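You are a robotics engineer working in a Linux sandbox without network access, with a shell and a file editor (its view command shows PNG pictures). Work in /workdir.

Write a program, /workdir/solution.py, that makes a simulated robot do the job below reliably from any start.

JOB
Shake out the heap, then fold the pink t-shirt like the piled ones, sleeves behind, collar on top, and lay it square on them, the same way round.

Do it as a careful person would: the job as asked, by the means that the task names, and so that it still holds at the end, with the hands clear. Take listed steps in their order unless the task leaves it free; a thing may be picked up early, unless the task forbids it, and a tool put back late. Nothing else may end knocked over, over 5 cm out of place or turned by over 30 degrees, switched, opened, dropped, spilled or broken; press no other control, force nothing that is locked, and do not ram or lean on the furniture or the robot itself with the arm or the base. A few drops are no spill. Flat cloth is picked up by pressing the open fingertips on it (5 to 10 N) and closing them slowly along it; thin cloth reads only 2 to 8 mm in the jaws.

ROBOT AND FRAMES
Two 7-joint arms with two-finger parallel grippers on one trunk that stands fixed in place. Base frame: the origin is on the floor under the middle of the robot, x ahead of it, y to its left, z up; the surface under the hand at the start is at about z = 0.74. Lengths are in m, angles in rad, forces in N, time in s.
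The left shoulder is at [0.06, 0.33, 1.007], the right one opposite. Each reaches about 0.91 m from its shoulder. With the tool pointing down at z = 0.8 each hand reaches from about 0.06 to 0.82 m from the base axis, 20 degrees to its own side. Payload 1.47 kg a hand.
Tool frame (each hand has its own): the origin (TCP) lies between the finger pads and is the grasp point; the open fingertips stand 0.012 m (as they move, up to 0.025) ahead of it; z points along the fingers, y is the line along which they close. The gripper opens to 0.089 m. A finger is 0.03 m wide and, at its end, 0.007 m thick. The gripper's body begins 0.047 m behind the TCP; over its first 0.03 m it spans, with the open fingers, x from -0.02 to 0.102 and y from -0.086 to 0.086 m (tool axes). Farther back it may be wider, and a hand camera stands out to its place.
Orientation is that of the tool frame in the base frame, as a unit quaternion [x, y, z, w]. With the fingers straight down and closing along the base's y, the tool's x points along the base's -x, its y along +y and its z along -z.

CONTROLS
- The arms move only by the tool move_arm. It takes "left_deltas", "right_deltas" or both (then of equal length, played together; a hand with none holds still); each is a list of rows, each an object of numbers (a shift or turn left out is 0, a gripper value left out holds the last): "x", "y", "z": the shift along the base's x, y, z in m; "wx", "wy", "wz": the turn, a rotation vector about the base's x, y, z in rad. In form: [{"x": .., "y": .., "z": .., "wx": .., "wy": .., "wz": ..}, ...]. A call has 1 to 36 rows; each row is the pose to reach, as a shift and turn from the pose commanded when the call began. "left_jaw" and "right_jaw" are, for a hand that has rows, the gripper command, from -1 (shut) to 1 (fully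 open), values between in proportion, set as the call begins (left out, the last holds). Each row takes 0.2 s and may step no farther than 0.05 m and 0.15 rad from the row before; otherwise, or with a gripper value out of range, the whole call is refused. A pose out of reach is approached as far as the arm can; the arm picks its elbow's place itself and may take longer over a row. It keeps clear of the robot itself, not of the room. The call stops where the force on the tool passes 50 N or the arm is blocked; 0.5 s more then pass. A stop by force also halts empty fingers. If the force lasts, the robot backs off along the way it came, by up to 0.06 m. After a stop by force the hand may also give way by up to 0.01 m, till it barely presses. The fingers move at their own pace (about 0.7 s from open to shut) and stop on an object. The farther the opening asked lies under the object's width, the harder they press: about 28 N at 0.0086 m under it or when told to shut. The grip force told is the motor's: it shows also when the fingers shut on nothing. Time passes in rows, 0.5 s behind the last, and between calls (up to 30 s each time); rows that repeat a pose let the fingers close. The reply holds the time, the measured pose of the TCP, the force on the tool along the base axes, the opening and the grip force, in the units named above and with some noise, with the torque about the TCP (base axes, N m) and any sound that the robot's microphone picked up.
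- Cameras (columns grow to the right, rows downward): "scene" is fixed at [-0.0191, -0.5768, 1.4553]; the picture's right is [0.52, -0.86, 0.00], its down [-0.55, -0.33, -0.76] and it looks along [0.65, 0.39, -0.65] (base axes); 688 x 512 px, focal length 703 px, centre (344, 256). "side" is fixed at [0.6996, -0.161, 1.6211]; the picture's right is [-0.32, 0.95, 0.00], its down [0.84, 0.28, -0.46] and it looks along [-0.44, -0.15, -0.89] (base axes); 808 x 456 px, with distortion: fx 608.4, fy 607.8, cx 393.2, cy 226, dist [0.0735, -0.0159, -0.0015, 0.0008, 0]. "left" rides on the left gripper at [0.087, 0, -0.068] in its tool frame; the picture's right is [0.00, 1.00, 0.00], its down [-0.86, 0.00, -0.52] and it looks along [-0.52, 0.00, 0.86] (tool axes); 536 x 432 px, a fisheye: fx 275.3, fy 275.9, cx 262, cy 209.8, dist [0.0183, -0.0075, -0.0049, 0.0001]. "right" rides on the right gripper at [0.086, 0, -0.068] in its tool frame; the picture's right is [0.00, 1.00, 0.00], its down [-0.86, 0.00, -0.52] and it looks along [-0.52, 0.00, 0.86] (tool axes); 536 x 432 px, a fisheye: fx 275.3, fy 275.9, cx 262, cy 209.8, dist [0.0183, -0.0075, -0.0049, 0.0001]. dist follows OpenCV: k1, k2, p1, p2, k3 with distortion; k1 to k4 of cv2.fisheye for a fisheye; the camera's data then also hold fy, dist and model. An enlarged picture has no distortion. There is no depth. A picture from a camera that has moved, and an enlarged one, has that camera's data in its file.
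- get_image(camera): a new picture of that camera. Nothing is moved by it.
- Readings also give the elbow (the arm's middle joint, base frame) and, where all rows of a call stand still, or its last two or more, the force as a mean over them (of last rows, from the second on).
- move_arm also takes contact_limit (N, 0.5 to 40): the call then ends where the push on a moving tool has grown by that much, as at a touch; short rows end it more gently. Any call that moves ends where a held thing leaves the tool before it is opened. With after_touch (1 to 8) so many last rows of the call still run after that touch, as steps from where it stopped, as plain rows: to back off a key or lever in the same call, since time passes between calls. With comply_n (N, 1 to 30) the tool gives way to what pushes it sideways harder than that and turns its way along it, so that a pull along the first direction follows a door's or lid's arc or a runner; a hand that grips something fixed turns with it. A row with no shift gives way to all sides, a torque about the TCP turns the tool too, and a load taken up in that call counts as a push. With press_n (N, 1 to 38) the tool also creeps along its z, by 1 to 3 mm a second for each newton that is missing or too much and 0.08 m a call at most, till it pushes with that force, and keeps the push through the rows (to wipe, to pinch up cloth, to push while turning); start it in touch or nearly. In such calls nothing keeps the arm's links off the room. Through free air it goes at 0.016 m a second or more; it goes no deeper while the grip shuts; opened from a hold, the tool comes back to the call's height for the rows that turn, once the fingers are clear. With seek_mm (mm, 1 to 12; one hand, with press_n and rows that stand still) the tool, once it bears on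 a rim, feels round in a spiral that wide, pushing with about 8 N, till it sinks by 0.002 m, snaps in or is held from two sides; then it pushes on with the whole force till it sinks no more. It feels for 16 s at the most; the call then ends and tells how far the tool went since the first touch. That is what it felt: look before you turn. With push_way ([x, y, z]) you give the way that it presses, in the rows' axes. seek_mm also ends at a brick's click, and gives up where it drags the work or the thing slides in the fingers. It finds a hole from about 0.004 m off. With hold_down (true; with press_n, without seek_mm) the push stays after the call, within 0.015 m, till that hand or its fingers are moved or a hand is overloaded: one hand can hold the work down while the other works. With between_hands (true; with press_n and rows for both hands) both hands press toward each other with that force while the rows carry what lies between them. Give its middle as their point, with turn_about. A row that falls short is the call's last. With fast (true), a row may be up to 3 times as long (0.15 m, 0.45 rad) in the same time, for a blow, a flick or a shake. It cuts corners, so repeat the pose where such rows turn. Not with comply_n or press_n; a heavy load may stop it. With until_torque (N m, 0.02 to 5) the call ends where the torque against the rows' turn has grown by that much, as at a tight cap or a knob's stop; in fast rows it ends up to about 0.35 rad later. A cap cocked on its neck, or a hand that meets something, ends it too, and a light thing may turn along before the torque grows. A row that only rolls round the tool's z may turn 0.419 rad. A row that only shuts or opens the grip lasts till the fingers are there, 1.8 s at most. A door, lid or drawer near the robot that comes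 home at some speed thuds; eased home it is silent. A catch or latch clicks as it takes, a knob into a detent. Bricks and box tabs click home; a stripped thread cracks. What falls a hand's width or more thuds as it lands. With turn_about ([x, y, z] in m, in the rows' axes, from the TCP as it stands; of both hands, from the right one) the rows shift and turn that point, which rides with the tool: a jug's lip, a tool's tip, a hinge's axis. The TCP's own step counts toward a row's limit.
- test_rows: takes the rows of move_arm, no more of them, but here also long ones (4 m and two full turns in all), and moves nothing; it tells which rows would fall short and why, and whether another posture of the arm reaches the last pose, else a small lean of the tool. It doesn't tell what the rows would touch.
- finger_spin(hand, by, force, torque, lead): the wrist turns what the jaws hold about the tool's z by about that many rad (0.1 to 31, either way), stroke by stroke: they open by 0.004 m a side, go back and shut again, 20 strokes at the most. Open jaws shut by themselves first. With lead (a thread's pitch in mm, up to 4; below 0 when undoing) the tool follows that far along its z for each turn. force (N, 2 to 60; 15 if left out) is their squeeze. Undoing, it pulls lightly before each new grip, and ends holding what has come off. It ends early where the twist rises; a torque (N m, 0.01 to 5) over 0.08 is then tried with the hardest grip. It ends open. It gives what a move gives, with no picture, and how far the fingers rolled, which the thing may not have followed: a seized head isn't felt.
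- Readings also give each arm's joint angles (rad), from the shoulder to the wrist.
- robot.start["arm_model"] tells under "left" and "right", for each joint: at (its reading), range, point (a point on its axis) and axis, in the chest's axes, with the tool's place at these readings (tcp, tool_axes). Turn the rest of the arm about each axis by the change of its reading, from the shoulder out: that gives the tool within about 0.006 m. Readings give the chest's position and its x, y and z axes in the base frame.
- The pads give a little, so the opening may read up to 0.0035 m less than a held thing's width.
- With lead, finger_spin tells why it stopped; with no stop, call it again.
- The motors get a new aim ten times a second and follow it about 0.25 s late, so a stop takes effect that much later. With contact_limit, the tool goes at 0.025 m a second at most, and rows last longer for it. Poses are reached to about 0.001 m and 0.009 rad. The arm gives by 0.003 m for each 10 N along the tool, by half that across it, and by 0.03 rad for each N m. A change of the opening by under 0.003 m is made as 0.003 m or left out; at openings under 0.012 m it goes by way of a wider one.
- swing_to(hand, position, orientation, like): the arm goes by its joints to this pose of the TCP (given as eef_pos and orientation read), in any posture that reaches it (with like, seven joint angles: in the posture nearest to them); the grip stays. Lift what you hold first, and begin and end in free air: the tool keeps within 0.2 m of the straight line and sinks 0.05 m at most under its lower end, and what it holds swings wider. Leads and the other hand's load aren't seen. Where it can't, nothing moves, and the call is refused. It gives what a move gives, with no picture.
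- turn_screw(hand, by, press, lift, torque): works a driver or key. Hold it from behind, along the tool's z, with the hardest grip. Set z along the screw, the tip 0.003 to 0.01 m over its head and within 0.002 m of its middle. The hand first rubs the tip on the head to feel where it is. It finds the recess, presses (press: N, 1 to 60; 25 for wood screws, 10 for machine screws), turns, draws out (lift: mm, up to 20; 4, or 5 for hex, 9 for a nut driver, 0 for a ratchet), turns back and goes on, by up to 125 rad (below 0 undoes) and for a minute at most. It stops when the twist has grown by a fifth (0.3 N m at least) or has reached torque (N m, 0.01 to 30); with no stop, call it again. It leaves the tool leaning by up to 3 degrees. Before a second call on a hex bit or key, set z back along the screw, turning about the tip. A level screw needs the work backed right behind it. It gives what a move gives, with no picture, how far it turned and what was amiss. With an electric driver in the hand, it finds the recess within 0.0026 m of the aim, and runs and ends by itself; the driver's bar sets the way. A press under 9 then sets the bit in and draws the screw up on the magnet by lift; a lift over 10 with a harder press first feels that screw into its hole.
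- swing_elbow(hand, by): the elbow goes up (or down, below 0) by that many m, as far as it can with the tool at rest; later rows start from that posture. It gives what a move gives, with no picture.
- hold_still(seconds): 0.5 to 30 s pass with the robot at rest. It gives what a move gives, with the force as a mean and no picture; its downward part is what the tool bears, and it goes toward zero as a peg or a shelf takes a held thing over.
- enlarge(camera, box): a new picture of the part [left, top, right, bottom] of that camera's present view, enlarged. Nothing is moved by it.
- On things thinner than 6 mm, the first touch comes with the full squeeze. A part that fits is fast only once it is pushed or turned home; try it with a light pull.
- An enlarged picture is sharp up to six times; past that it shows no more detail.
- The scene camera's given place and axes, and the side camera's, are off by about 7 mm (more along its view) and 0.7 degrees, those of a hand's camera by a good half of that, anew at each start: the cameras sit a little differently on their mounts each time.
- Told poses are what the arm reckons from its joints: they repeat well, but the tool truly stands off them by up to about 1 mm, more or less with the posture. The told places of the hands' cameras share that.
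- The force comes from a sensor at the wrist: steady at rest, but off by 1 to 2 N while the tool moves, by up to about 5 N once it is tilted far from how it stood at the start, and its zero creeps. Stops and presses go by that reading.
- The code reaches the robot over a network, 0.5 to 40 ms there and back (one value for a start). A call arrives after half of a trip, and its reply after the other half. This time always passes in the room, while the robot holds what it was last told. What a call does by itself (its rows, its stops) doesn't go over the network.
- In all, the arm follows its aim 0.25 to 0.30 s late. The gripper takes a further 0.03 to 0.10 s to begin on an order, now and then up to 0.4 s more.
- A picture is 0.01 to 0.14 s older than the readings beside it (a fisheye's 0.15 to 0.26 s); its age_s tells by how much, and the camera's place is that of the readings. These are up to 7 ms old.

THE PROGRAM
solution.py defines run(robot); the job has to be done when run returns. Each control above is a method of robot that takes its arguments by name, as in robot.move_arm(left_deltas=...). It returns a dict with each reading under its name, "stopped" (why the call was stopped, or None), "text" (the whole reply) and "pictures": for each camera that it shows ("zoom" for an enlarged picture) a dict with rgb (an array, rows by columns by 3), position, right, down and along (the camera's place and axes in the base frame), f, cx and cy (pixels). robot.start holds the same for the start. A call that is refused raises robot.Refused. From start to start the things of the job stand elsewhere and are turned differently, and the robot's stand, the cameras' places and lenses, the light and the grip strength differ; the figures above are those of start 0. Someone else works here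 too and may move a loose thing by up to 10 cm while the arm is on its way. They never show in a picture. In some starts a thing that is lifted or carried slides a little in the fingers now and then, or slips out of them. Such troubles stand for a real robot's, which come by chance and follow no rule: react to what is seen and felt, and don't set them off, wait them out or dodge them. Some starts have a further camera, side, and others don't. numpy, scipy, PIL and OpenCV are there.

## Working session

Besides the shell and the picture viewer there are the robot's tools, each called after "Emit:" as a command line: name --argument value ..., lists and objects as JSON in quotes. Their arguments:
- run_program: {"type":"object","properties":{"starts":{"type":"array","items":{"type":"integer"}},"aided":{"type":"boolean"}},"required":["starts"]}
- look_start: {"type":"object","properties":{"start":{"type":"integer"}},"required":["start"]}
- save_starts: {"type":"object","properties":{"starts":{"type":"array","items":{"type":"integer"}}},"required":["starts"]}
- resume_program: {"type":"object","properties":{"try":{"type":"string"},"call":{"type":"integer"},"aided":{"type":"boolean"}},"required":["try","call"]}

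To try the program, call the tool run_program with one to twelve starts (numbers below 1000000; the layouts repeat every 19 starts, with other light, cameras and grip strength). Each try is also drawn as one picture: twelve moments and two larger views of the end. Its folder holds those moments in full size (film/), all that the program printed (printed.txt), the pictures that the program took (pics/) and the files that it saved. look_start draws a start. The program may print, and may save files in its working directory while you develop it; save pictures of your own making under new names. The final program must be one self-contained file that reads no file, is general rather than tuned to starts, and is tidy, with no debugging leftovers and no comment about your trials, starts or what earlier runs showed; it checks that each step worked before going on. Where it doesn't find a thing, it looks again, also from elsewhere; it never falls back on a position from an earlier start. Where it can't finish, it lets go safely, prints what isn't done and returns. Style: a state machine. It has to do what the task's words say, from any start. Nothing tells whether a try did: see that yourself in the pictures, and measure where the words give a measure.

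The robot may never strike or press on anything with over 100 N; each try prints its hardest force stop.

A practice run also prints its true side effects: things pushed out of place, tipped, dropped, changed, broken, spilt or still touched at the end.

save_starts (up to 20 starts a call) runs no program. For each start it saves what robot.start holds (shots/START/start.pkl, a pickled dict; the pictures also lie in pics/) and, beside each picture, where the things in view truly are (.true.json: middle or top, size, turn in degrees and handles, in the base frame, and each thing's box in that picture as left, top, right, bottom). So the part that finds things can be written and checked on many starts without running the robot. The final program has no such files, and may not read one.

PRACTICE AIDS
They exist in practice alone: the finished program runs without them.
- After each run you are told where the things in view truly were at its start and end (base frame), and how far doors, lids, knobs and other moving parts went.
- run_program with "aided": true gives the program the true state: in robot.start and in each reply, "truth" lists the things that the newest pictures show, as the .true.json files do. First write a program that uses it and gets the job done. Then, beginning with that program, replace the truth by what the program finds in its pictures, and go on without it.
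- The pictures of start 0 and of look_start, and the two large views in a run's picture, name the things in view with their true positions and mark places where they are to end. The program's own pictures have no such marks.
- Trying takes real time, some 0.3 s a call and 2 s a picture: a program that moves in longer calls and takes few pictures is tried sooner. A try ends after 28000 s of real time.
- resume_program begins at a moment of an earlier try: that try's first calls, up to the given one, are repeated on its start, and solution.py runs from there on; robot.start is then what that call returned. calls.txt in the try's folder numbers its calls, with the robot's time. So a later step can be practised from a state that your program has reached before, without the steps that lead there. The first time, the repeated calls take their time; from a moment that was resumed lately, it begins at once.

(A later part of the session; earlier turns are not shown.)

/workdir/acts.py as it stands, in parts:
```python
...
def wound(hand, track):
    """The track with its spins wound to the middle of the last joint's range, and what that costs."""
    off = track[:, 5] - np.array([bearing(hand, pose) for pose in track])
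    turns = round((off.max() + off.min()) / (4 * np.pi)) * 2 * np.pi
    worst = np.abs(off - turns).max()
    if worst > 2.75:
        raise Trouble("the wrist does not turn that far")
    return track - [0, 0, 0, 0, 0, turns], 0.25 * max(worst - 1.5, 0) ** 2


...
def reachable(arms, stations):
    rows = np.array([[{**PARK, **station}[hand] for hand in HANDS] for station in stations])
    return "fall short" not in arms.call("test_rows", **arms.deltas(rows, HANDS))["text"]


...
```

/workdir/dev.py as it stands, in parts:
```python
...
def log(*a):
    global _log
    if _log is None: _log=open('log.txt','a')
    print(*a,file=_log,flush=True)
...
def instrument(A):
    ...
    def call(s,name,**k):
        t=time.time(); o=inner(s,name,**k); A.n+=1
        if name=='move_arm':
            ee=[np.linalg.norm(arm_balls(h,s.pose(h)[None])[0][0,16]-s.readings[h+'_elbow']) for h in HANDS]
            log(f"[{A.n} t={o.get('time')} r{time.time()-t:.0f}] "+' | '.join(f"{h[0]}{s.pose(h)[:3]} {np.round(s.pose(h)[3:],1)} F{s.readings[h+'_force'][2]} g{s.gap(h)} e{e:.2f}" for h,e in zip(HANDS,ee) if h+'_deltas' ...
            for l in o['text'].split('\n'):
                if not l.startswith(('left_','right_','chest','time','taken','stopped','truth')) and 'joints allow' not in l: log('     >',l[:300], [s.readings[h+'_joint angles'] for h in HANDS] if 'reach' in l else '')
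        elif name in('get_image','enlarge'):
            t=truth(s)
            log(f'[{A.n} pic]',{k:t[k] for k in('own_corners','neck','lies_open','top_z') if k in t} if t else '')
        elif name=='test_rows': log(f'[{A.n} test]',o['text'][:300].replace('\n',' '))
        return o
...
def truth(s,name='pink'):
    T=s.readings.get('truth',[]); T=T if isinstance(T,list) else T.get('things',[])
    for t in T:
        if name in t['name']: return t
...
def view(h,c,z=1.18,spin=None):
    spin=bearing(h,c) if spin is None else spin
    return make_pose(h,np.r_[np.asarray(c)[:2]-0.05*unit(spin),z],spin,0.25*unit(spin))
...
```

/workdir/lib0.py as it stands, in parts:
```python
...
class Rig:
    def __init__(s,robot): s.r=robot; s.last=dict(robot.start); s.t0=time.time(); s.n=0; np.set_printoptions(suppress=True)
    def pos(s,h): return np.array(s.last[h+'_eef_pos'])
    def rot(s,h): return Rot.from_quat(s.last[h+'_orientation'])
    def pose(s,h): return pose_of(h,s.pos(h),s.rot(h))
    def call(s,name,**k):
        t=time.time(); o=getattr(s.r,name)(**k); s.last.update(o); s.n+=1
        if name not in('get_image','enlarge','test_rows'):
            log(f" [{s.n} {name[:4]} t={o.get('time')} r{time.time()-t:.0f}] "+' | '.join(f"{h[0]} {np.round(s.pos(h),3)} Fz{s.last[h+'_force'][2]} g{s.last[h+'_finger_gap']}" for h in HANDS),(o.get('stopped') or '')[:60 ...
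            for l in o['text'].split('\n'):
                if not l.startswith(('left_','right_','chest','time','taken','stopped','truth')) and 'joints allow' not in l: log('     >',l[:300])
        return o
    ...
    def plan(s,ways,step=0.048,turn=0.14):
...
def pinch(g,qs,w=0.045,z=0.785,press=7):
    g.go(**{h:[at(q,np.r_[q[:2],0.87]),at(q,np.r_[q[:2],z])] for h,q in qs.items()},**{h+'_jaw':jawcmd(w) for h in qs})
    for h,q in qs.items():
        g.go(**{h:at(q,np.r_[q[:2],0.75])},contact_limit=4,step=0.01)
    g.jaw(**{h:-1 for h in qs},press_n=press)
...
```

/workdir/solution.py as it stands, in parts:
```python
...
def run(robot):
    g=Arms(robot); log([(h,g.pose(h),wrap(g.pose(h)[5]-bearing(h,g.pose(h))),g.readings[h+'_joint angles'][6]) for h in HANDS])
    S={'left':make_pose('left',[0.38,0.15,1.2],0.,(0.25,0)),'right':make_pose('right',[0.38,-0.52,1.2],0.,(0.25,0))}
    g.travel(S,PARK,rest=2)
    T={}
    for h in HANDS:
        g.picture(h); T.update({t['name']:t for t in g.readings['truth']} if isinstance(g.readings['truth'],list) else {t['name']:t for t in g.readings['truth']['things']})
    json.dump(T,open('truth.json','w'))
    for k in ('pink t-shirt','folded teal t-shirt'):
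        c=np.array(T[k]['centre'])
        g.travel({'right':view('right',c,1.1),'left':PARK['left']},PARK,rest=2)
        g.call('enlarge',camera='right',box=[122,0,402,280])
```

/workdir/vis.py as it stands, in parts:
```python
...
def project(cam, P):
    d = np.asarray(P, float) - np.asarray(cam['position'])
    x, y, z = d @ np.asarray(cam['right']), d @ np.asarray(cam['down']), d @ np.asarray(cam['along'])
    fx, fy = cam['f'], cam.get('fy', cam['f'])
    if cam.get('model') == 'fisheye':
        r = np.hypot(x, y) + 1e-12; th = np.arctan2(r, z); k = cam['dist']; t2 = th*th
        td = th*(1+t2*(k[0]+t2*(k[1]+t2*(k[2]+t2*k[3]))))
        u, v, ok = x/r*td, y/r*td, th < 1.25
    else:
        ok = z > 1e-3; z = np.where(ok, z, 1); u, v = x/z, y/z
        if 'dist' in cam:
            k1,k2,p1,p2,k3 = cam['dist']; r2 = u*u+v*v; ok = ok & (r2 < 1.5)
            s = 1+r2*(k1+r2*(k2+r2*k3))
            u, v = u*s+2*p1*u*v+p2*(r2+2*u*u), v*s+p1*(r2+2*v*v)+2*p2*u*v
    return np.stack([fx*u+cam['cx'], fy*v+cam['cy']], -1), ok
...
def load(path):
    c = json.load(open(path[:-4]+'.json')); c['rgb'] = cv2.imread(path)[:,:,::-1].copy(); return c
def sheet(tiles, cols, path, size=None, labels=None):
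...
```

```bash
cd /workdir; mkdir -p old; cp arms.py acts.py dev.py see.py old/; cat > arms.py <<'E'
import itertools
import math

import cv2
import numpy as np
from scipy import ndimage
from scipy.spatial.transform import Rotation

HANDS = ("left", "right")
OTHER = {"left": "right", "right": "left"}
SHOULDER = {"left": np.array([0.06, 0.33, 1.007]), "right": np.array([0.06, -0.33, 1.007])}
TABLE_Z = 0.74
TIP = 0.025                 # the shut fingertips stand this far ahead of the TCP
FULL_GAP = 0.0888
FINGER_WIDTH = 0.03
UPPER_ARM, FOREARM = 0.2977, 0.351
REACH = 0.628               # shoulder to wrist, a little short of the stretched arm
CLEAR = 0.012               # least room between the two arms

# Balls that enclose a hand, in tool axes from the fingertips: x, y, z, radius.
HAND_BALLS = np.array([
    [0, 0, -0.03, 0.026], [0, 0.035, -0.075, 0.028], [0, -0.035, -0.075, 0.028],
    [0, 0.025, -0.125, 0.045], [0, -0.025, -0.125, 0.045], [0.087, 0, -0.093, 0.027],
    [0.06, 0, -0.125, 0.02], [-0.04, 0, -0.125, 0.025], [0, 0, -0.17, 0.052],
    [0, 0, -0.22, 0.056], [0, 0, -0.275, 0.056]])
RADII = np.r_[HAND_BALLS[:, 3], 0.07, 0.07, 0.075, 0.075, 0.08, 0.08, 0.08, 0.08]
LEANS = np.array([(x, y) for x in np.arange(-10, 11) for y in np.arange(-10, 11)
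                  if math.hypot(x, y) <= 10.5]) * 0.15


class Trouble(Exception):
    """A step did not work; the state machine lets go and looks again."""


# ---------------------------------------------------------------- geometry
# A pose is [x, y, z, lean x, lean y, spin]: the place of the fingertips, the way and angle
# by which the fingers point off the vertical, and the heading of the camera's side.
# A station is a dict of poses by hand; a track is one hand's list of wished poses.

def wrap(angle):
    return (angle + np.pi) % (2 * np.pi) - np.pi


def unit(angle):
    return np.array([math.cos(angle), math.sin(angle)])


def heading(v):
    return math.atan2(v[1], v[0])


def norm(v):
    return float(np.linalg.norm(v))


def normed(v):
    return np.asarray(v) / max(norm(v), 1e-9)


def across(v):
    return np.array([-v[1], v[0]])


def bearing(hand, point):
    return heading(np.asarray(point)[:2] - SHOULDER[hand][:2])


def distance_from(hand, point):
    return norm(np.asarray(point)[:2] - SHOULDER[hand][:2])


def tilt_of(lean):
    lean = np.asarray(lean)
    return Rotation.from_rotvec(np.stack([lean[..., 1], -lean[..., 0], 0 * lean[..., 0]], -1))


def rotation_of(pose):
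    spin = pose[..., 5]
    upright = Rotation.from_quat(np.stack([np.cos(spin / 2), np.sin(spin / 2), 0 * spin, 0 * spin], -1))
    return tilt_of(pose[..., 3:5]) * upright


def tcp_of(pose):
    return pose[..., :3] - rotation_of(pose).apply([0, 0, TIP])


def pose_at(point, height, spin=0.0, lean=(0, 0)):
    return np.r_[point[:2], TABLE_Z + height, lean, spin]


def shifted(pose, by):
    return pose + np.r_[by, 0, 0, 0]


def raised(station, by):
    return {hand: shifted(pose, (0, 0, by)) for hand, pose in station.items()}


class Box:
    """A level rectangle. Places on it are (s, t): from its middle along its way and to the left."""

    def __init__(self, middle, way, length, width):
        self.middle, self.way, self.length, self.width = np.asarray(middle), way, length, width

    def at(self, s, t=0.0):
        return self.middle + s * self.way + t * across(self.way)

    def local(self, points):
        return (points - self.middle) @ self.way, (points - self.middle) @ across(self.way)

    def distance(self, points):
        s, t = self.local(points)
        return np.hypot(np.maximum(np.abs(s) - self.length / 2, 0), np.maximum(np.abs(t) - self.width / 2, 0))

    def corners(self):
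        signs = np.array([[1, 1], [1, -1], [-1, -1], [-1, 1]]) / 2
        return self.middle + signs @ np.array([self.length * self.way, self.width * across(self.way)])

    def gap_to(self, other):
        return min(a.distance(np.vstack([b.corners(), b.middle])).min() for a, b in ((self, other), (other, self)))

    def slid(self, side, length, turn):
        """The box after an arc that sets out by the angle side off its way."""
        start = heading(self.way)
        chord = length * np.sinc(turn / (2 * np.pi)) * unit(start + side + turn / 2)
        return Box(self.middle + chord, unit(start + turn), self.length, self.width)


# ---------------------------------------------------------------- planning

def arm_balls(hand, poses):
    """Balls round hand and arm, elbow up, and the stretch from shoulder to wrist, for each pose."""
    axes = rotation_of(poses).as_matrix()
    centres = poses[:, None, :3] + np.einsum("nij,mj->nmi", axes, HAND_BALLS[:, :3])
    tool = axes[:, :, 2]
    top = poses[:, :3] - (0.247 + TIP) * tool - SHOULDER[hand]
    offset = np.cross(tool, np.cross([0, 0, 1.0], top))
    wrist = top - 0.076 * offset / np.linalg.norm(offset, axis=1, keepdims=True)
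    stretch = np.linalg.norm(wrist, axis=1, keepdims=True)
    line = wrist / stretch
    span = np.minimum(stretch, UPPER_ARM + FOREARM)
    foot = (UPPER_ARM ** 2 - FOREARM ** 2 + span ** 2) / (2 * span)
    upward = np.array([0, 0, 1.0]) - line * line[:, 2:]
    upward /= np.linalg.norm(upward, axis=1, keepdims=True)
    elbow = foot * line + np.sqrt(np.maximum(UPPER_ARM ** 2 - foot ** 2, 0)) * upward
    links = [wrist + (elbow - wrist) * k for k in np.linspace(0, 1, 6)] + [elbow * 0.7, elbow * 0.35]
    centres = np.concatenate([centres, np.stack(links, 1) + SHOULDER[hand]], 1)
    return centres, stretch[:, 0]


def room_between(left, right):
    """Least distance between the arms' balls; the leading axes broadcast."""
    square = ((left ** 2).sum(-1)[..., :, None] + (right ** 2).sum(-1)[..., None, :]
              - 2 * left @ np.swapaxes(right, -1, -2))
    return (np.sqrt(np.maximum(square, 0)) - RADII[:, None] - RADII).min((-1, -2))


def wound(hand, track):
    """The track with its spins wound to the middle of the last joint's range, and what that costs."""
    off = track[:, 5] - np.array([bearing(hand, pose) for pose in track])
    turns = round((off.max() + off.min()) / (4 * np.pi)) * 2 * np.pi
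    worst = np.abs(off - turns).max()
    if worst > 2.85:
        raise Trouble("the wrist does not turn that far")
    return track - [0, 0, 0, 0, 0, turns], 0.25 * max(worst - 1.5, 0) ** 2


class Room:
    """What is known of table and pile, and poses that keep clear of them. A wall may stand at the right."""

    def __init__(self):
        self.near, self.right, self.left = 0.2, -np.inf, np.inf
        self.pile, self.pile_height = None, 0.0

    def parks(self):
        return {"left": pose_at((0.36, 0.40), 0.31), "right": pose_at((0.36, max(-0.46, self.right + 0.2)), 0.31)}

    def on_table(self, points, margin):
        x, y = np.atleast_2d(points).T
        return bool(np.all((x > self.near + margin) & (y > self.right + margin) & (y < self.left - margin)))

    def off_wall(self, centres):
        return (centres[..., 1] - RADII).min(-1) - self.right

    def fit(self, hand, poses):
        """Which of the poses the arm reaches with nothing but its fingers touching; its balls; its stretch."""
        centres, stretch = arm_balls(hand, poses)
        body, heights = centres[:, 1:], centres[:, 1:, 2] - TABLE_Z
        good = ((stretch < REACH) & (stretch > 0.19) & (self.off_wall(centres) > 0.005)
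                & ((heights - RADII[1:]).min(1) > np.minimum(poses[:, 2] - TABLE_Z, 0.05) + 0.012))
        if self.pile:
            gaps = np.hypot(self.pile.distance(body[..., :2]), np.maximum(heights - self.pile_height, 0))
            good &= (gaps > RADII[1:] - 0.01).all(1)
        return good, centres, stretch

    def lean_options(self, hand, wish, pinching, before, count=45):
        """The fitting leans nearest to the wish. A pinch leans only so that both fingers touch alike."""
        if pinching:
            leans = np.arange(-0.8, 0.81, 0.05)[:, None] * unit(wish[5])
        else:
            leans = wish[3:5] + np.vstack([LEANS, LEANS / 3])
        poses = np.tile(wish, (len(leans), 1))
        poses[:, 3:5] = leans
        good, centres, stretch = self.fit(hand, poses)
        good &= np.hypot(*leans.T) < 1.6
        cost = ((leans - wish[3:5]) ** 2).sum(1) + 200 * np.maximum(stretch - REACH + 0.015, 0) ** 2
        if before:
            cost += 0.3 * ((leans - before[hand][3:5]) ** 2).sum(1)
        order = np.flatnonzero(good)[np.argsort(cost[good])]
        if len(order) == 0:
            raise Trouble("a place is out of reach")
        if len(order) > count:
            order = np.r_[order[:10], order[10:(count - 10) * 8:8]]
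        return poses[order], centres[order], cost[order]

    def settle(self, wishes, pinching=False, before=None):
        """A station at the wished places that is in reach and keeps the arms apart, and its cost."""
        options = {hand: self.lean_options(hand, wish, pinching, before) for hand, wish in wishes.items()}
        if len(options) == 1:
            (hand, (poses, _, cost)), = options.items()
            return {hand: poses[0]}, cost[0]
        (left, left_balls, left_cost), (right, right_balls, right_cost) = (options[hand] for hand in HANDS)
        if room_between(left_balls[0], right_balls[0]) > CLEAR + 0.025:
            return {"left": left[0], "right": right[0]}, left_cost[0] + right_cost[0]
        room = room_between(left_balls[:, None], right_balls[None])
        cost = left_cost[:, None] + right_cost + 600 * np.maximum(CLEAR + 0.025 - room, 0) ** 2
        cost[room < CLEAR + 0.01] = np.inf
        i, j = np.unravel_index(np.argmin(cost), cost.shape)
        if np.isinf(cost[i, j]):
            raise Trouble("the arms would meet")
        return {"left": left[i], "right": right[j]}, cost[i, j]

    def settle_way(self, wishes, before=None):
        way, total = [], 0.0
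        for wish in wishes:
            before, cost = self.settle(wish, before=before)
            way.append(before)
            total += cost
        return way, total / len(way)

    def plans(self, tracks):
        """Ways to pinch at the head of each track and follow it: (cost, [above, pinch, ...]), the best first."""
        plans = []
        for hands in itertools.permutations(HANDS, len(tracks)):
            if any(distance_from(hand, pose) > 0.9 for hand, track in zip(hands, tracks) for pose in track):
                continue
            for flips in itertools.product((0, np.pi), repeat=len(tracks)):
                try:
                    held = {hand: wound(hand, np.array(track) + [0, 0, 0, 0, 0, flip])
                            for hand, track, flip in zip(hands, tracks, flips)}
                    wishes = [{hand: held[hand][0][k] for hand in hands} for k in range(len(tracks[0]))]
                    pinch, pinch_cost = self.settle(wishes[0], pinching=True)
                    above, _ = self.settle(raised(pinch, 0.09))
                    way, way_cost = self.settle_way(wishes[1:], pinch)
                except Trouble:
                    continue
                plans.append((pinch_cost + way_cost + sum(cost for _, cost in held.values()), [above, pinch] + way))
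        return sorted(plans, key=lambda plan: plan[0])


# ---------------------------------------------------------------- moving

def rows_through(stations, step, turn):
    """Evenly paced poses along the stations (an array: station, hand, pose), the first left out."""
    tcps = tcp_of(stations.reshape(-1, 6)).reshape(*stations.shape[:2], 3)
    shifts = np.linalg.norm(np.diff(tcps, axis=0), axis=2)
    turns = np.linalg.norm(np.diff(stations[..., 3:], axis=0), axis=2) * (1 + 0.3 * np.hypot(*stations[..., 3:5].T).max())
    clock = np.r_[0, np.cumsum(np.maximum(shifts / step, turns / turn).max(1) + 1e-6)]
    times = np.linspace(0, clock[-1], math.ceil(clock[-1]) + 1)[1:]
    flat = stations.reshape(len(stations), -1)
    return np.stack([np.interp(times, clock, column) for column in flat.T], 1).reshape(len(times), -1, 6)


class Arms:
    """Moves both arms through stations."""

    def __init__(self, robot, room):
        self.robot, self.room = robot, room
        self.readings = dict(robot.start)

    def call(self, name, **arguments):
        try:
            reply = getattr(self.robot, name)(**arguments)
        except self.robot.Refused as refusal:
            raise Trouble(f"{name} was refused: {refusal}")
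        self.readings.update(reply)
        return reply

    def gap(self, hand):
        return self.readings[hand + "_finger_gap"]

    def holds(self, hand):
        return 0.001 < self.gap(hand) < 0.02

    def pose(self, hand):
        rotation = Rotation.from_quat(self.readings[hand + "_orientation"])
        tool = rotation.apply([0, 0, 1.0])
        tip = self.readings[hand + "_eef_pos"] + TIP * tool
        lean = normed(tool[:2]) * math.atan2(math.hypot(tool[0], tool[1]), -tool[2])
        spin = heading((tilt_of(lean).inv() * rotation).apply([1.0, 0, 0]))
        last_joint = self.readings[hand + "_joint angles"][6] * (1 if hand == "left" else -1)
        rough = bearing(hand, tip - 0.25 * tool) + last_joint
        return np.r_[tip, lean, rough + wrap(spin - rough)]

    def poses(self, hands=HANDS):
        return {hand: self.pose(hand) for hand in hands}

    def table_of(self, stations):
        """The present poses and the stations as an array; a hand that a station leaves out stays."""
        now, table = self.poses(), []
        for station in [{}, *stations]:
            now = {**now, **station}
            table.append([now[hand] for hand in HANDS])
        return np.array(table)

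    def is_clear(self, rows):
        """Whether the rows keep the arms apart and off the wall, or at least no closer than they are."""
        rows = np.concatenate([self.table_of([]), rows])
        left, right = (arm_balls(hand, rows[:, i])[0] for i, hand in enumerate(HANDS))
        spare = np.minimum(room_between(left, right) - CLEAR, self.room.off_wall(right))
        return spare.min() > min(0, spare[0] - 0.003)

    def deltas(self, rows, hands):
        arguments = {}
        for hand in hands:
            now, poses = self.pose(hand), rows[:, HANDS.index(hand)]
            turns = (rotation_of(poses) * rotation_of(now).inv()).as_rotvec()
            arguments[hand + "_deltas"] = [dict(zip(("x", "y", "z", "wx", "wy", "wz"), map(float, row)))
                                           for row in np.c_[tcp_of(poses) - tcp_of(now), turns]]
        return arguments

    def can_follow(self, stations):
        table = self.table_of(stations)
        return (self.is_clear(rows_through(table, 0.05, 0.15))
                and "fall short" not in self.call("test_rows", **self.deltas(table[1:], HANDS))["text"])

    def play(self, rows, hands, gaps=None, **options):
        """Plays the rows. Returns whether a wanted touch ended them; other stops are Trouble."""
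        if not self.is_clear(rows):
            raise Trouble("the way is not clear")
        jaws = {hand + "_jaw": min(2 * gap / FULL_GAP - 1, 1.0) for hand, gap in (gaps or {}).items()}
        for part in np.array_split(rows, math.ceil(len(rows) / 36)):
            stopped = self.call("move_arm", **self.deltas(part, hands), **jaws, **options)["stopped"]
            if stopped and "contact_limit" in options:
                return True
            if stopped:
                raise Trouble(stopped)
            for hand in hands:
                miss = norm(self.pose(hand)[:3] - part[-1, HANDS.index(hand), :3])
                if miss > 0.02 and "press_n" not in options:
                    raise Trouble(f"the {hand} arm fell short by {miss:.3f} m")
        return False

    def move(self, *stations, step=0.047, turn=0.14, rest=0, **options):
        rows = rows_through(self.table_of(stations), step, turn)
        rows = np.concatenate([rows] + [rows[-1:]] * rest)
        return self.play(rows, [hand for hand in HANDS if any(hand in station for station in stations)], **options)

    def stay(self, hands, count=1, **options):
        self.move(self.poses(hands), rest=count - 1, **options)

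    def travel(self, goal, gap=FULL_GAP, rest=0):
        """Takes empty hands to the goal, and one that it leaves out to its parking place."""
        parks = self.room.parks()
        gaps, goal = dict.fromkeys(goal, gap), {**parks, **goal}
        ways = [[goal]] + [[{hand: goal[hand]}, goal] for hand in HANDS]
        ways += [[{hand: parks[hand]}, {OTHER[hand]: goal[OTHER[hand]]}, goal] for hand in HANDS] + [[parks, goal]]
        for way in ways:
            if self.is_clear(rows_through(self.table_of(way), 0.05, 0.15)):
                return self.move(*way, step=0.09, turn=0.3, rest=rest, gaps=gaps, fast=True)
        raise Trouble("the arms block each other's way")

    def take(self, plans, gap=0.035, slack=0.01, force=7):
        """Pinches the cloth by the first plan that the arms can follow. Returns the rest of that plan."""
        for _, (above, pinch, *way) in plans[:4]:
            self.travel(above, gap)
            if self.can_follow([pinch, *way]):
                break
        else:
            raise Trouble("the arms cannot follow any plan")
        self.move(raised(pinch, slack), step=0.03)
        self.stay(pinch, 2 + round(slack / 0.0032), press_n=force)
        self.stay(pinch, gaps=dict.fromkeys(pinch, 0), press_n=force)
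        self.check_hold(pinch)
        return way

    def check_hold(self, hands):
        if not all(self.holds(hand) for hand in hands):
            raise Trouble("a hand holds no cloth")

    def carry(self, *stations, **options):
        self.move(*stations, **options)
        self.check_hold(stations[-1])

    def shake(self, low, count):
        """Flicks the hanging cloth up and down."""
        high = raised(low, 0.09)
        self.play(self.table_of([high, high, low, low] * count)[1:], list(low), fast=True)
        self.check_hold(low)

    def release(self, *exits, gap=0.028):
        self.stay(exits[0], gaps=dict.fromkeys(exits[0], gap))
        self.move(*exits)
E
cat > see.py <<'E'
from arms import *

# ---------------------------------------------------------------- seeing

def project(camera, points):
    """Pixels of the points in a pinhole or fisheye picture, and which of them it shows."""
    rays = points - np.asarray(camera["position"])
    x, y, z = (rays @ np.asarray(camera[axis]) for axis in ("right", "down", "along"))
    off = np.hypot(x, y) + 1e-12
    angle = np.arctan2(off, z)
    if camera.get("model") == "fisheye":
        radius = angle * np.polyval([*camera["dist"][::-1], 1], angle ** 2)
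    else:
        radius = np.tan(np.minimum(angle, 1.4))
    column = camera["cx"] + camera["f"] * radius * x / off
    row = camera["cy"] + camera.get("fy", camera["f"]) * radius * y / off
    rows, columns = camera["rgb"].shape[:2]
    shown = (angle < 1.1) & (column > 1) & (column < columns - 2) & (row > 1) & (row < rows - 2)
    return column.astype("f4"), row.astype("f4"), shown


def disc(radius):
    return cv2.getStructuringElement(cv2.MORPH_ELLIPSE, (2 * radius + 1,) * 2)


class TopView:
    """A picture redrawn as seen from straight above on a level plane; columns along x, rows along y."""

    def __init__(self, camera, middle, half, height=0.004, cell=0.0015):
        self.cell, self.origin = cell, np.asarray(middle) - half
        x, y = (np.arange(a, b, cell) for a, b in zip(self.origin, np.asarray(middle) + half))
        self.points = np.stack(np.meshgrid(x, y), -1)
        level = np.full(self.points.shape[:2], TABLE_Z + height)
        column, row, self.shown = project(camera, np.dstack([self.points, level]))
        self.rgb = cv2.remap(np.ascontiguousarray(camera["rgb"]), column, row, cv2.INTER_CUBIC)
        self.log = np.log(cv2.GaussianBlur(self.rgb, (0, 0), 0.8).astype("f4") + 4)
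        red, blue = self.log[..., 0] - self.log[..., 1], self.log[..., 2] - self.log[..., 1]
        self.pink = self.shown & (red + blue > 0.36) & (blue > -0.12) & (red - blue > 0.04) & (self.rgb[..., 0] > 35)
        self.teal = self.shown & (red < -0.15) & (blue > -0.3) & (self.rgb[..., 1] > 25)

    def pixels(self, length):
        return max(round(length / self.cell), 1)

    def patch(self, colour):
        """The largest piece of that colour with its holes filled, or None if there is no garment."""
        mask = cv2.morphologyEx(colour.astype("u1"), cv2.MORPH_OPEN, disc(self.pixels(0.003)))
        count, labels, stats, _ = cv2.connectedComponentsWithStats(mask)
        if count < 2 or stats[1:, 4].max() * self.cell ** 2 < 0.006:
            return None
        joined = cv2.morphologyEx((labels == 1 + np.argmax(stats[1:, 4])).astype("u1"), cv2.MORPH_CLOSE,
                                  disc(self.pixels(0.004)))
        return Patch(self, ndimage.binary_fill_holes(joined))

    def side_edge(self):
        """The y of the table's side, and the x at which that side ends toward the robot; or None."""
        things = ndimage.binary_dilation(self.pink | self.teal, iterations=self.pixels(0.05))
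        x, y = self.points[0, :, 0], self.points[:, 0, 1]
        usable = ndimage.binary_erosion(self.shown, iterations=4) & ~things & (x > 0.42)
        colour = np.dstack([self.log[..., 1], 3 * (self.log[..., 2] - self.log[..., 1])])
        fine, coarse = (ndimage.gaussian_filter1d(colour, width, axis=0, order=1) for width in (1.0, 3.0))
        sharp = np.minimum(np.linalg.norm(fine - coarse, axis=2), 0.06)
        profile = ndimage.uniform_filter1d((sharp * usable).sum(1) / np.maximum(usable.sum(1), self.pixels(0.2)), 5)
        if profile.max() < 0.02:
            return None
        edge = y[np.argmax(profile)]
        hue = self.log[..., 2] - self.log[..., 0]
        low, high = (np.median(hue[np.abs(y - edge - by) < 0.015], axis=0) for by in (-0.045, 0.045))
        contrast = ndimage.median_filter(np.abs(high - low), 5)
        weak = (contrast < 0.4 * np.median(contrast[(x > 0.45) & (x < 0.7)])) & (x < 0.5)
        return edge, x[weak].max() if weak.any() else x[0]


class Patch:
    """A garment in a top view: its points, its outline and its print."""

    def __init__(self, view, mask):
        self.view, self.mask = view, mask
        self.points = view.points[mask]
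        self.middle = self.points.mean(0)
        self.area = len(self.points) * view.cell ** 2
        outlines, _ = cv2.findContours(mask.astype("u1"), cv2.RETR_EXTERNAL, cv2.CHAIN_APPROX_NONE)
        self.outline = view.origin + view.cell * max(outlines, key=len)[:, 0]
        self.whole = not (ndimage.binary_dilation(mask, iterations=3) & ~ndimage.binary_erosion(view.shown)).any()
        self.depth = ndimage.distance_transform_edt(mask) * view.cell

    def star(self):
        """The middle of the printed star and the heading of one of its points, or None."""
        hue = self.view.log[..., 0] - self.view.log[..., 1]
        plain = np.median(hue[self.mask])
        printed = (hue / plain < 0.6) & (self.depth > 0.008)
        filled = ndimage.binary_fill_holes(cv2.morphologyEx(printed.astype("u1"), cv2.MORPH_CLOSE,
                                                            disc(self.view.pixels(0.005))))
        count, labels, stats, _ = cv2.connectedComponentsWithStats(filled.astype("u1"))
        if count < 2 or stats[1:, 4].max() * self.view.cell ** 2 < 0.0015:
            return None
        points = self.view.points[labels == 1 + np.argmax(stats[1:, 4])]
        rays = (points - points.mean(0)) @ [1, 1j]
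        return points.mean(0), np.angle((rays ** 5 / (np.abs(rays) + 1e-9) ** 3).sum()) / 5

    def box(self, way):
        """The rectangle round the garment, along the way."""
        s, t = self.outline @ way, self.outline @ across(way)
        return Box((s.max() + s.min()) / 2 * way + (t.max() + t.min()) / 2 * across(way), way, np.ptp(s), np.ptp(t))

    def folded_box(self):
        """The box of a folded shirt, its way toward the collar as the star's top point is; or None."""
        star = self.star()
        if star is None:
            return None
        angle = math.radians(cv2.minAreaRect(self.outline.astype("f4"))[2])
        boxes = [self.box(unit(angle + k * np.pi / 2)) for k in range(4)]
        return max((box for box in boxes if box.length >= box.width),
                   key=lambda box: math.cos(5 * (heading(box.way) - star[1])))

    def farthest_from(self, point):
        return self.outline[np.argmax(np.linalg.norm(self.outline - point, axis=1))]

    def tips(self):
        """The corners that stand out from the middle, the farthest first."""
        far = np.linalg.norm(self.outline - self.middle, axis=1)
        peaks = np.flatnonzero(far == ndimage.maximum_filter1d(far, self.view.pixels(0.12), mode="wrap"))
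        return self.outline[peaks[np.argsort(-far[peaks])]]

    def inside(self, tip, by=0.02):
        """A point a little inside the tip, and the way from the tip to it."""
        way = normed(self.points[np.linalg.norm(self.points - tip, axis=1) < 0.045].mean(0) - tip)
        return tip + by * way, way

    def sides(self, frame, stations):
        """The t of the garment's right and left edge at each s of the frame."""
        s, t = frame.local(self.points)
        slices = [t[np.abs(s - station) < 0.004] for station in stations]
        return np.array([(part.min(), part.max()) if len(part) else (0, 0) for part in slices]).T

    def ends(self, frame, line):
        """The s at which the garment begins and ends along a line of the frame."""
        s, t = frame.local(self.points)
        s = s[np.abs(t - line) < 0.008]
        if len(s) == 0:
            raise Trouble("the shirt is not where it was")
        return s.min(), s.max()

    def seam(self, near):
        """How dark a stitched line shows just inside the outline, among the near points."""
        depth, light = self.depth[self.mask][near], self.view.log[..., 0][self.mask][near]
        bins = np.round(depth / self.view.cell).astype(int)
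        profile = np.bincount(bins, light) / np.maximum(np.bincount(bins), 1)
        first, last, flank = (self.view.pixels(length) for length in (0.009, 0.022, 0.006))
        if len(profile) <= last + flank:
            return 0.0
        return max(min(profile[k - flank:k].max(), profile[k:k + flank + 1].max()) - profile[k]
                   for k in range(first, last + 1))

    def hems(self):
        """Straight edges as long as the hem with the body square behind them: (seam, corners), the best first."""
        hull = cv2.convexHull(self.outline.astype("f4"))[:, 0]
        found = []
        for angle in np.radians(np.arange(0, 360, 2)):
            inward = unit(angle)
            depth = self.outline @ inward - (hull @ inward).min()
            along = self.outline @ across(inward)
            edge = along[depth < 0.014]
            if not 0.25 < np.ptp(edge) < 0.34 or np.diff(np.sort(edge)).max() > 0.03:
                continue
            corners = self.outline[[np.argmin(depth + along), np.argmin(depth - along)]]
            frame = Box(corners.mean(0), -across(normed(corners[1] - corners[0])), 0, norm(corners[1] - corners[0]))
            right, left = self.sides(frame, (0.04, 0.08, 0.12))
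            if (0.25 < frame.width < 0.335 and np.abs(np.r_[left, -right] - frame.width / 2).max() < 0.045
                    and all(norm(frame.middle - other.middle) > 0.05 for _, other in found)):
                s, t = frame.local(self.points)
                found.append((self.seam((s < 0.04) & (np.abs(t) < frame.width / 2 - 0.04)), frame))
        return sorted(found, key=lambda hem: -hem[0])
E
cat > t1.py <<'E'
from vis import load,sheet
from see import *
import glob,json,time
np.set_printoptions(suppress=True,precision=3)
for s in [0,1,2,3,4,5,7,8,9,10,11]:
    c=load(f'runs/020_start{s}/pics/006_zoom.png'); T=json.load(open(f'runs/020_start{s}/truth.json'))['pink t-shirt']
    v=TopView(c,T['centre'][:2],0.36); p=v.patch(v.pink); tips=p.tips()
    r=load(f'runs/020_start{s}/pics/004_right.png'); v=TopView(r,(0.55,-0.5),0.5,0.042,0.002); q=v.patch(v.teal); b=q.folded_box()
    print(s,round(p.area,3),np.linalg.norm(tips-p.middle,axis=1)[:3],tips[0]-T['corners'][2][:2],p.star(),len(p.hems()),'| pile',q.whole,b and (b.middle,round(math.degrees(heading(b.way))),round(b.length,3),round(b.width,3)))
for f in sorted(glob.glob('runs/00[4-9]*/pics/*zoom.png')+glob.glob('runs/01[0-6]*/pics/*zoom.png')):
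    c=load(f); v=TopView(c,(0.5,-0.1),0.4); p=v.patch(v.pink)
    if p is None: continue
    t=time.time(); H=p.hems()
    print(f[5:8],f[-12:-9],round(p.area,3),'star' if p.star() else '',[(round(float(a),3),round(math.degrees(heading(h.way))),round(h.width,3)) for a,h in H],round(time.time()-t,2))
E
python t1.py
```

```text
0 0.036 [0.142 0.14  0.113] [-0.001 -0.011] None 0 | pile True (array([ 0.443, -0.632]), 1, np.float64(0.212), np.float64(0.177))
1 0.035 [0.14  0.137 0.111] [-0.005 -0.006] None 0 | pile True (array([ 0.399, -0.791]), -29, np.float64(0.214), np.float64(0.175))
2 0.034 [0.138 0.135 0.11 ] [-0.008  0.   ] None 0 | pile True (array([ 0.348, -0.231]), 10, np.float64(0.208), np.float64(0.181))
3 0.035 [0.142 0.138 0.112] [ 0.002 -0.006] None 0 | pile True (array([ 0.348, -0.561]), 10, np.float64(0.21), np.float64(0.174))
4 0.035 [0.141 0.139 0.112] [-0.027 -0.217] None 0 | pile True (array([ 0.601, -0.31 ]), 0, np.float64(0.21), np.float64(0.18))
5 0.035 [0.141 0.138 0.112] [-0.027 -0.213] None 0 | pile True (array([ 0.459, -0.33 ]), -8, np.float64(0.211), np.float64(0.18))
7 0.035 [0.14  0.137 0.111] [ 0.002 -0.007] None 0 | pile True (array([ 0.459, -0.212]), -4, np.float64(0.208), np.float64(0.182))
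8 0.036 [0.143 0.14  0.114] [ 0.001 -0.009] None 0 | pile False (array([ 0.661, -0.348]), 99, np.float64(0.18), np.float64(0.178))
9 0.034 [0.139 0.135 0.11 ] [-0.005 -0.214] None 0 | pile True (array([ 0.543, -0.266]), 13, np.float64(0.21), np.float64(0.179))
10 0.035 [0.141 0.137 0.111] [-0.005 -0.009] None 0 | pile True (array([ 0.444, -0.704]), 3, np.float64(0.21), np.float64(0.174))
11 0.034 [0.14  0.136 0.11 ] [-0.004 -0.003] None 0 | pile True (array([ 0.557, -0.742]), 24, np.float64(0.21), np.float64(0.174))
004 031 0.103  [(0.085, 165, 0.304)] 0.03
004 033 0.046  [] 0.02
004 032 0.108  [(0.119, 4, 0.299)] 0.02
004 028 0.054  [] 0.02
005 033 0.108  [(0.122, 3, 0.302)] 0.02
005 050 0.136  [(0.114, -1, 0.297)] 0.02
006 053 0.136  [(0.113, -1, 0.299)] 0.02
006 067 0.099  [] 0.02
007 054 0.136  [(0.112, -1, 0.297)] 0.02
007 068 0.089  [] 0.02
008 054 0.136  [(0.112, -1, 0.297)] 0.02
008 073 0.132 star [] 0.02
009 054 0.136  [(0.112, -1, 0.297)] 0.03
009 069 0.121  [(0.108, -2, 0.282)] 0.02
010 054 0.136  [(0.112, -1, 0.297)] 0.02
010 071 0.131  [(0.074, 90, 0.309)] 0.03
011 085 0.096  [] 0.02
011 099 0.059  [] 0.02
013 090 0.137  [(0.094, 88, 0.296)] 0.03
013 105 0.121 star [(0.01, -93, 0.294)] 0.02
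013 120 0.086  [] 0.02
014 087 0.113 star [(0.095, -101, 0.315)] 0.03
015 089 0.112 star [(0.094, -102, 0.314)] 0.03
016 090 0.112 star [(0.094, -102, 0.314)] 0.03
016 104 0.141 star [(0.102, -109, 0.283)] 0.03
016 118 0.11 star [] 0.02
016 132 0.093 star [] 0.02
```

```bash
cd /workdir; python - <<'E'
import json,glob
for f in glob.glob('shots/0/pics/*scene*.true.json')+glob.glob('shots/1/pics/*scene*.true.json'):
    T=json.load(open(f)); T=T if isinstance(T,list) else T.get('things',T)
    for t in T:
        if 'shirt' in t['name'] and 'pink' not in t['name'] or 'pile' in t['name']: print(t)
E
cat > t1.py <<'E'
from vis import load,sheet
from see import *
import glob,json
def show(v): return v.rgb.transpose(1,0,2)[::-1,::-1]
T=[]
for s in (0,5):
    c=load(f'runs/020_start{s}/pics/006_zoom.png'); t=json.load(open(f'runs/020_start{s}/truth.json'))['pink t-shirt']
    T.append(show(TopView(c,t['centre'][:2],0.17,cell=0.00068)))
r=load('runs/020_start0/pics/004_right.png'); v=TopView(r,(0.441,-0.633),0.17,0.042,0.00068); q=v.patch(v.teal)
cv2.polylines(v.rgb,[((q.outline-v.origin)/v.cell).astype('i4')],True,(255,0,0))
cv2.polylines(v.rgb,[((Box((0.441,-0.633),unit(0.02),0.229,0.189).corners()-v.origin)/v.cell).astype('i4')],True,(0,0,255))
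T.append(show(v)); sheet(T,3,'v/a.jpg',(500,500))
E
python t1.py
```

```text
{'name': 'folded teal t-shirt', 'centre': [0.441, -0.633, 0.771], 'size': [0.189, 0.229, 0.021], 'yaw': -89.0, 'tilt': 0, 'foot_top_z': [0.761, 0.782], 'box': [540, 430, 688, 512]}
{'name': 'folded purple t-shirt', 'centre': [0.448, -0.632, 0.75], 'size': [0.189, 0.229, 0.021], 'yaw': -90.0, 'tilt': 0, 'foot_top_z': [0.738, 0.762], 'box': [537, 442, 564, 512]}
{'name': 'folded teal t-shirt', 'centre': [0.402, -0.798, 0.771], 'size': [0.189, 0.229, 0.021], 'yaw': -121.0, 'tilt': 0, 'foot_top_z': [0.761, 0.782], 'box': [60, 506, 144, 512]}
{'name': 'folded purple t-shirt', 'centre': [0.406, -0.796, 0.75], 'size': [0.189, 0.229, 0.021], 'yaw': -122.0, 'tilt': 0, 'foot_top_z': [0.738, 0.762]}
```

View /workdir/v/a.jpg

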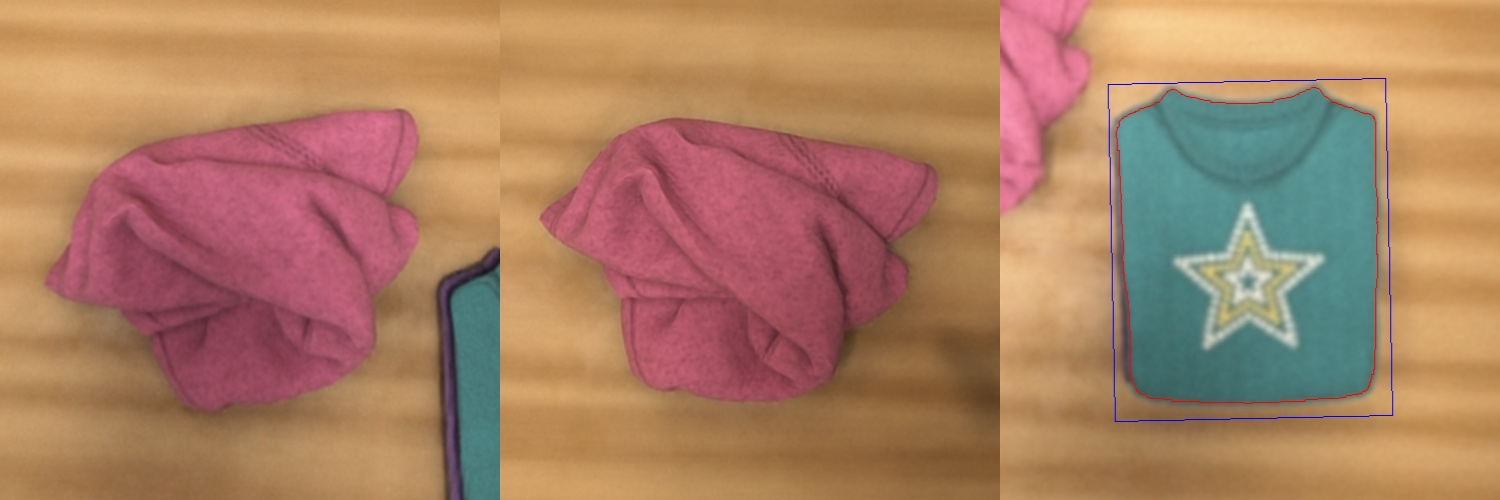

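```bash
cd /workdir; cat > t1.py <<'E'
from vis import load,sheet
from see import *
import glob,json,time
np.set_printoptions(suppress=True,precision=3)
for s in [0,1,2,3,4,5,7,8,9,10,11]:
    c=load(f'runs/020_start{s}/pics/006_zoom.png'); T=json.load(open(f'runs/020_start{s}/truth.json'))['pink t-shirt']
    v=TopView(c,T['centre'][:2],0.36); p=v.patch(v.pink); tips=p.tips(); o=[]
    for t in tips[:3]:
        d=np.linalg.norm(p.points-t,axis=1)
        o.append((round(norm(t-T['own_corners'][3][:2]),2),round(norm(t-p.middle),3),round(float(p.seam(d<0.04)),3),round((d<0.025).sum()*v.cell**2/0.025**2*2,2)))
    print(s,[tuple(map(float,a)) for a in o])
E
python t1.py
```

```text
0 [(0.04, 0.142, 0.011, 2.26), (0.23, 0.14, 0.0, 1.83), (0.2, 0.113, 0.015, 2.59)]
1 [(0.04, 0.14, 0.023, 2.15), (0.23, 0.137, 0.0, 1.84), (0.21, 0.111, 0.01, 2.59)]
2 [(0.03, 0.138, 0.029, 2.13), (0.24, 0.135, 0.0, 1.86), (0.21, 0.11, 0.014, 2.58)]
3 [(0.04, 0.142, 0.019, 2.13), (0.23, 0.138, 0.0, 1.84), (0.2, 0.112, 0.016, 2.57)]
4 [(0.04, 0.141, 0.04, 2.22), (0.23, 0.139, 0.0, 1.76), (0.21, 0.112, 0.008, 2.5)]
5 [(0.04, 0.141, 0.019, 2.2), (0.24, 0.138, 0.0, 1.81), (0.21, 0.112, 0.007, 2.56)]
7 [(0.04, 0.14, 0.033, 2.18), (0.23, 0.137, 0.0, 1.79), (0.2, 0.111, 0.011, 2.51)]
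8 [(0.04, 0.143, 0.018, 2.17), (0.23, 0.14, 0.0, 1.81), (0.2, 0.114, 0.019, 2.59)]
9 [(0.03, 0.139, 0.028, 2.12), (0.23, 0.135, 0.0, 1.84), (0.21, 0.11, 0.015, 2.57)]
10 [(0.04, 0.141, 0.027, 2.2), (0.23, 0.137, 0.0, 1.91), (0.21, 0.111, 0.01, 2.55)]
11 [(0.04, 0.14, 0.015, 2.15), (0.23, 0.136, 0.0, 1.83), (0.2, 0.11, 0.009, 2.57)]
```

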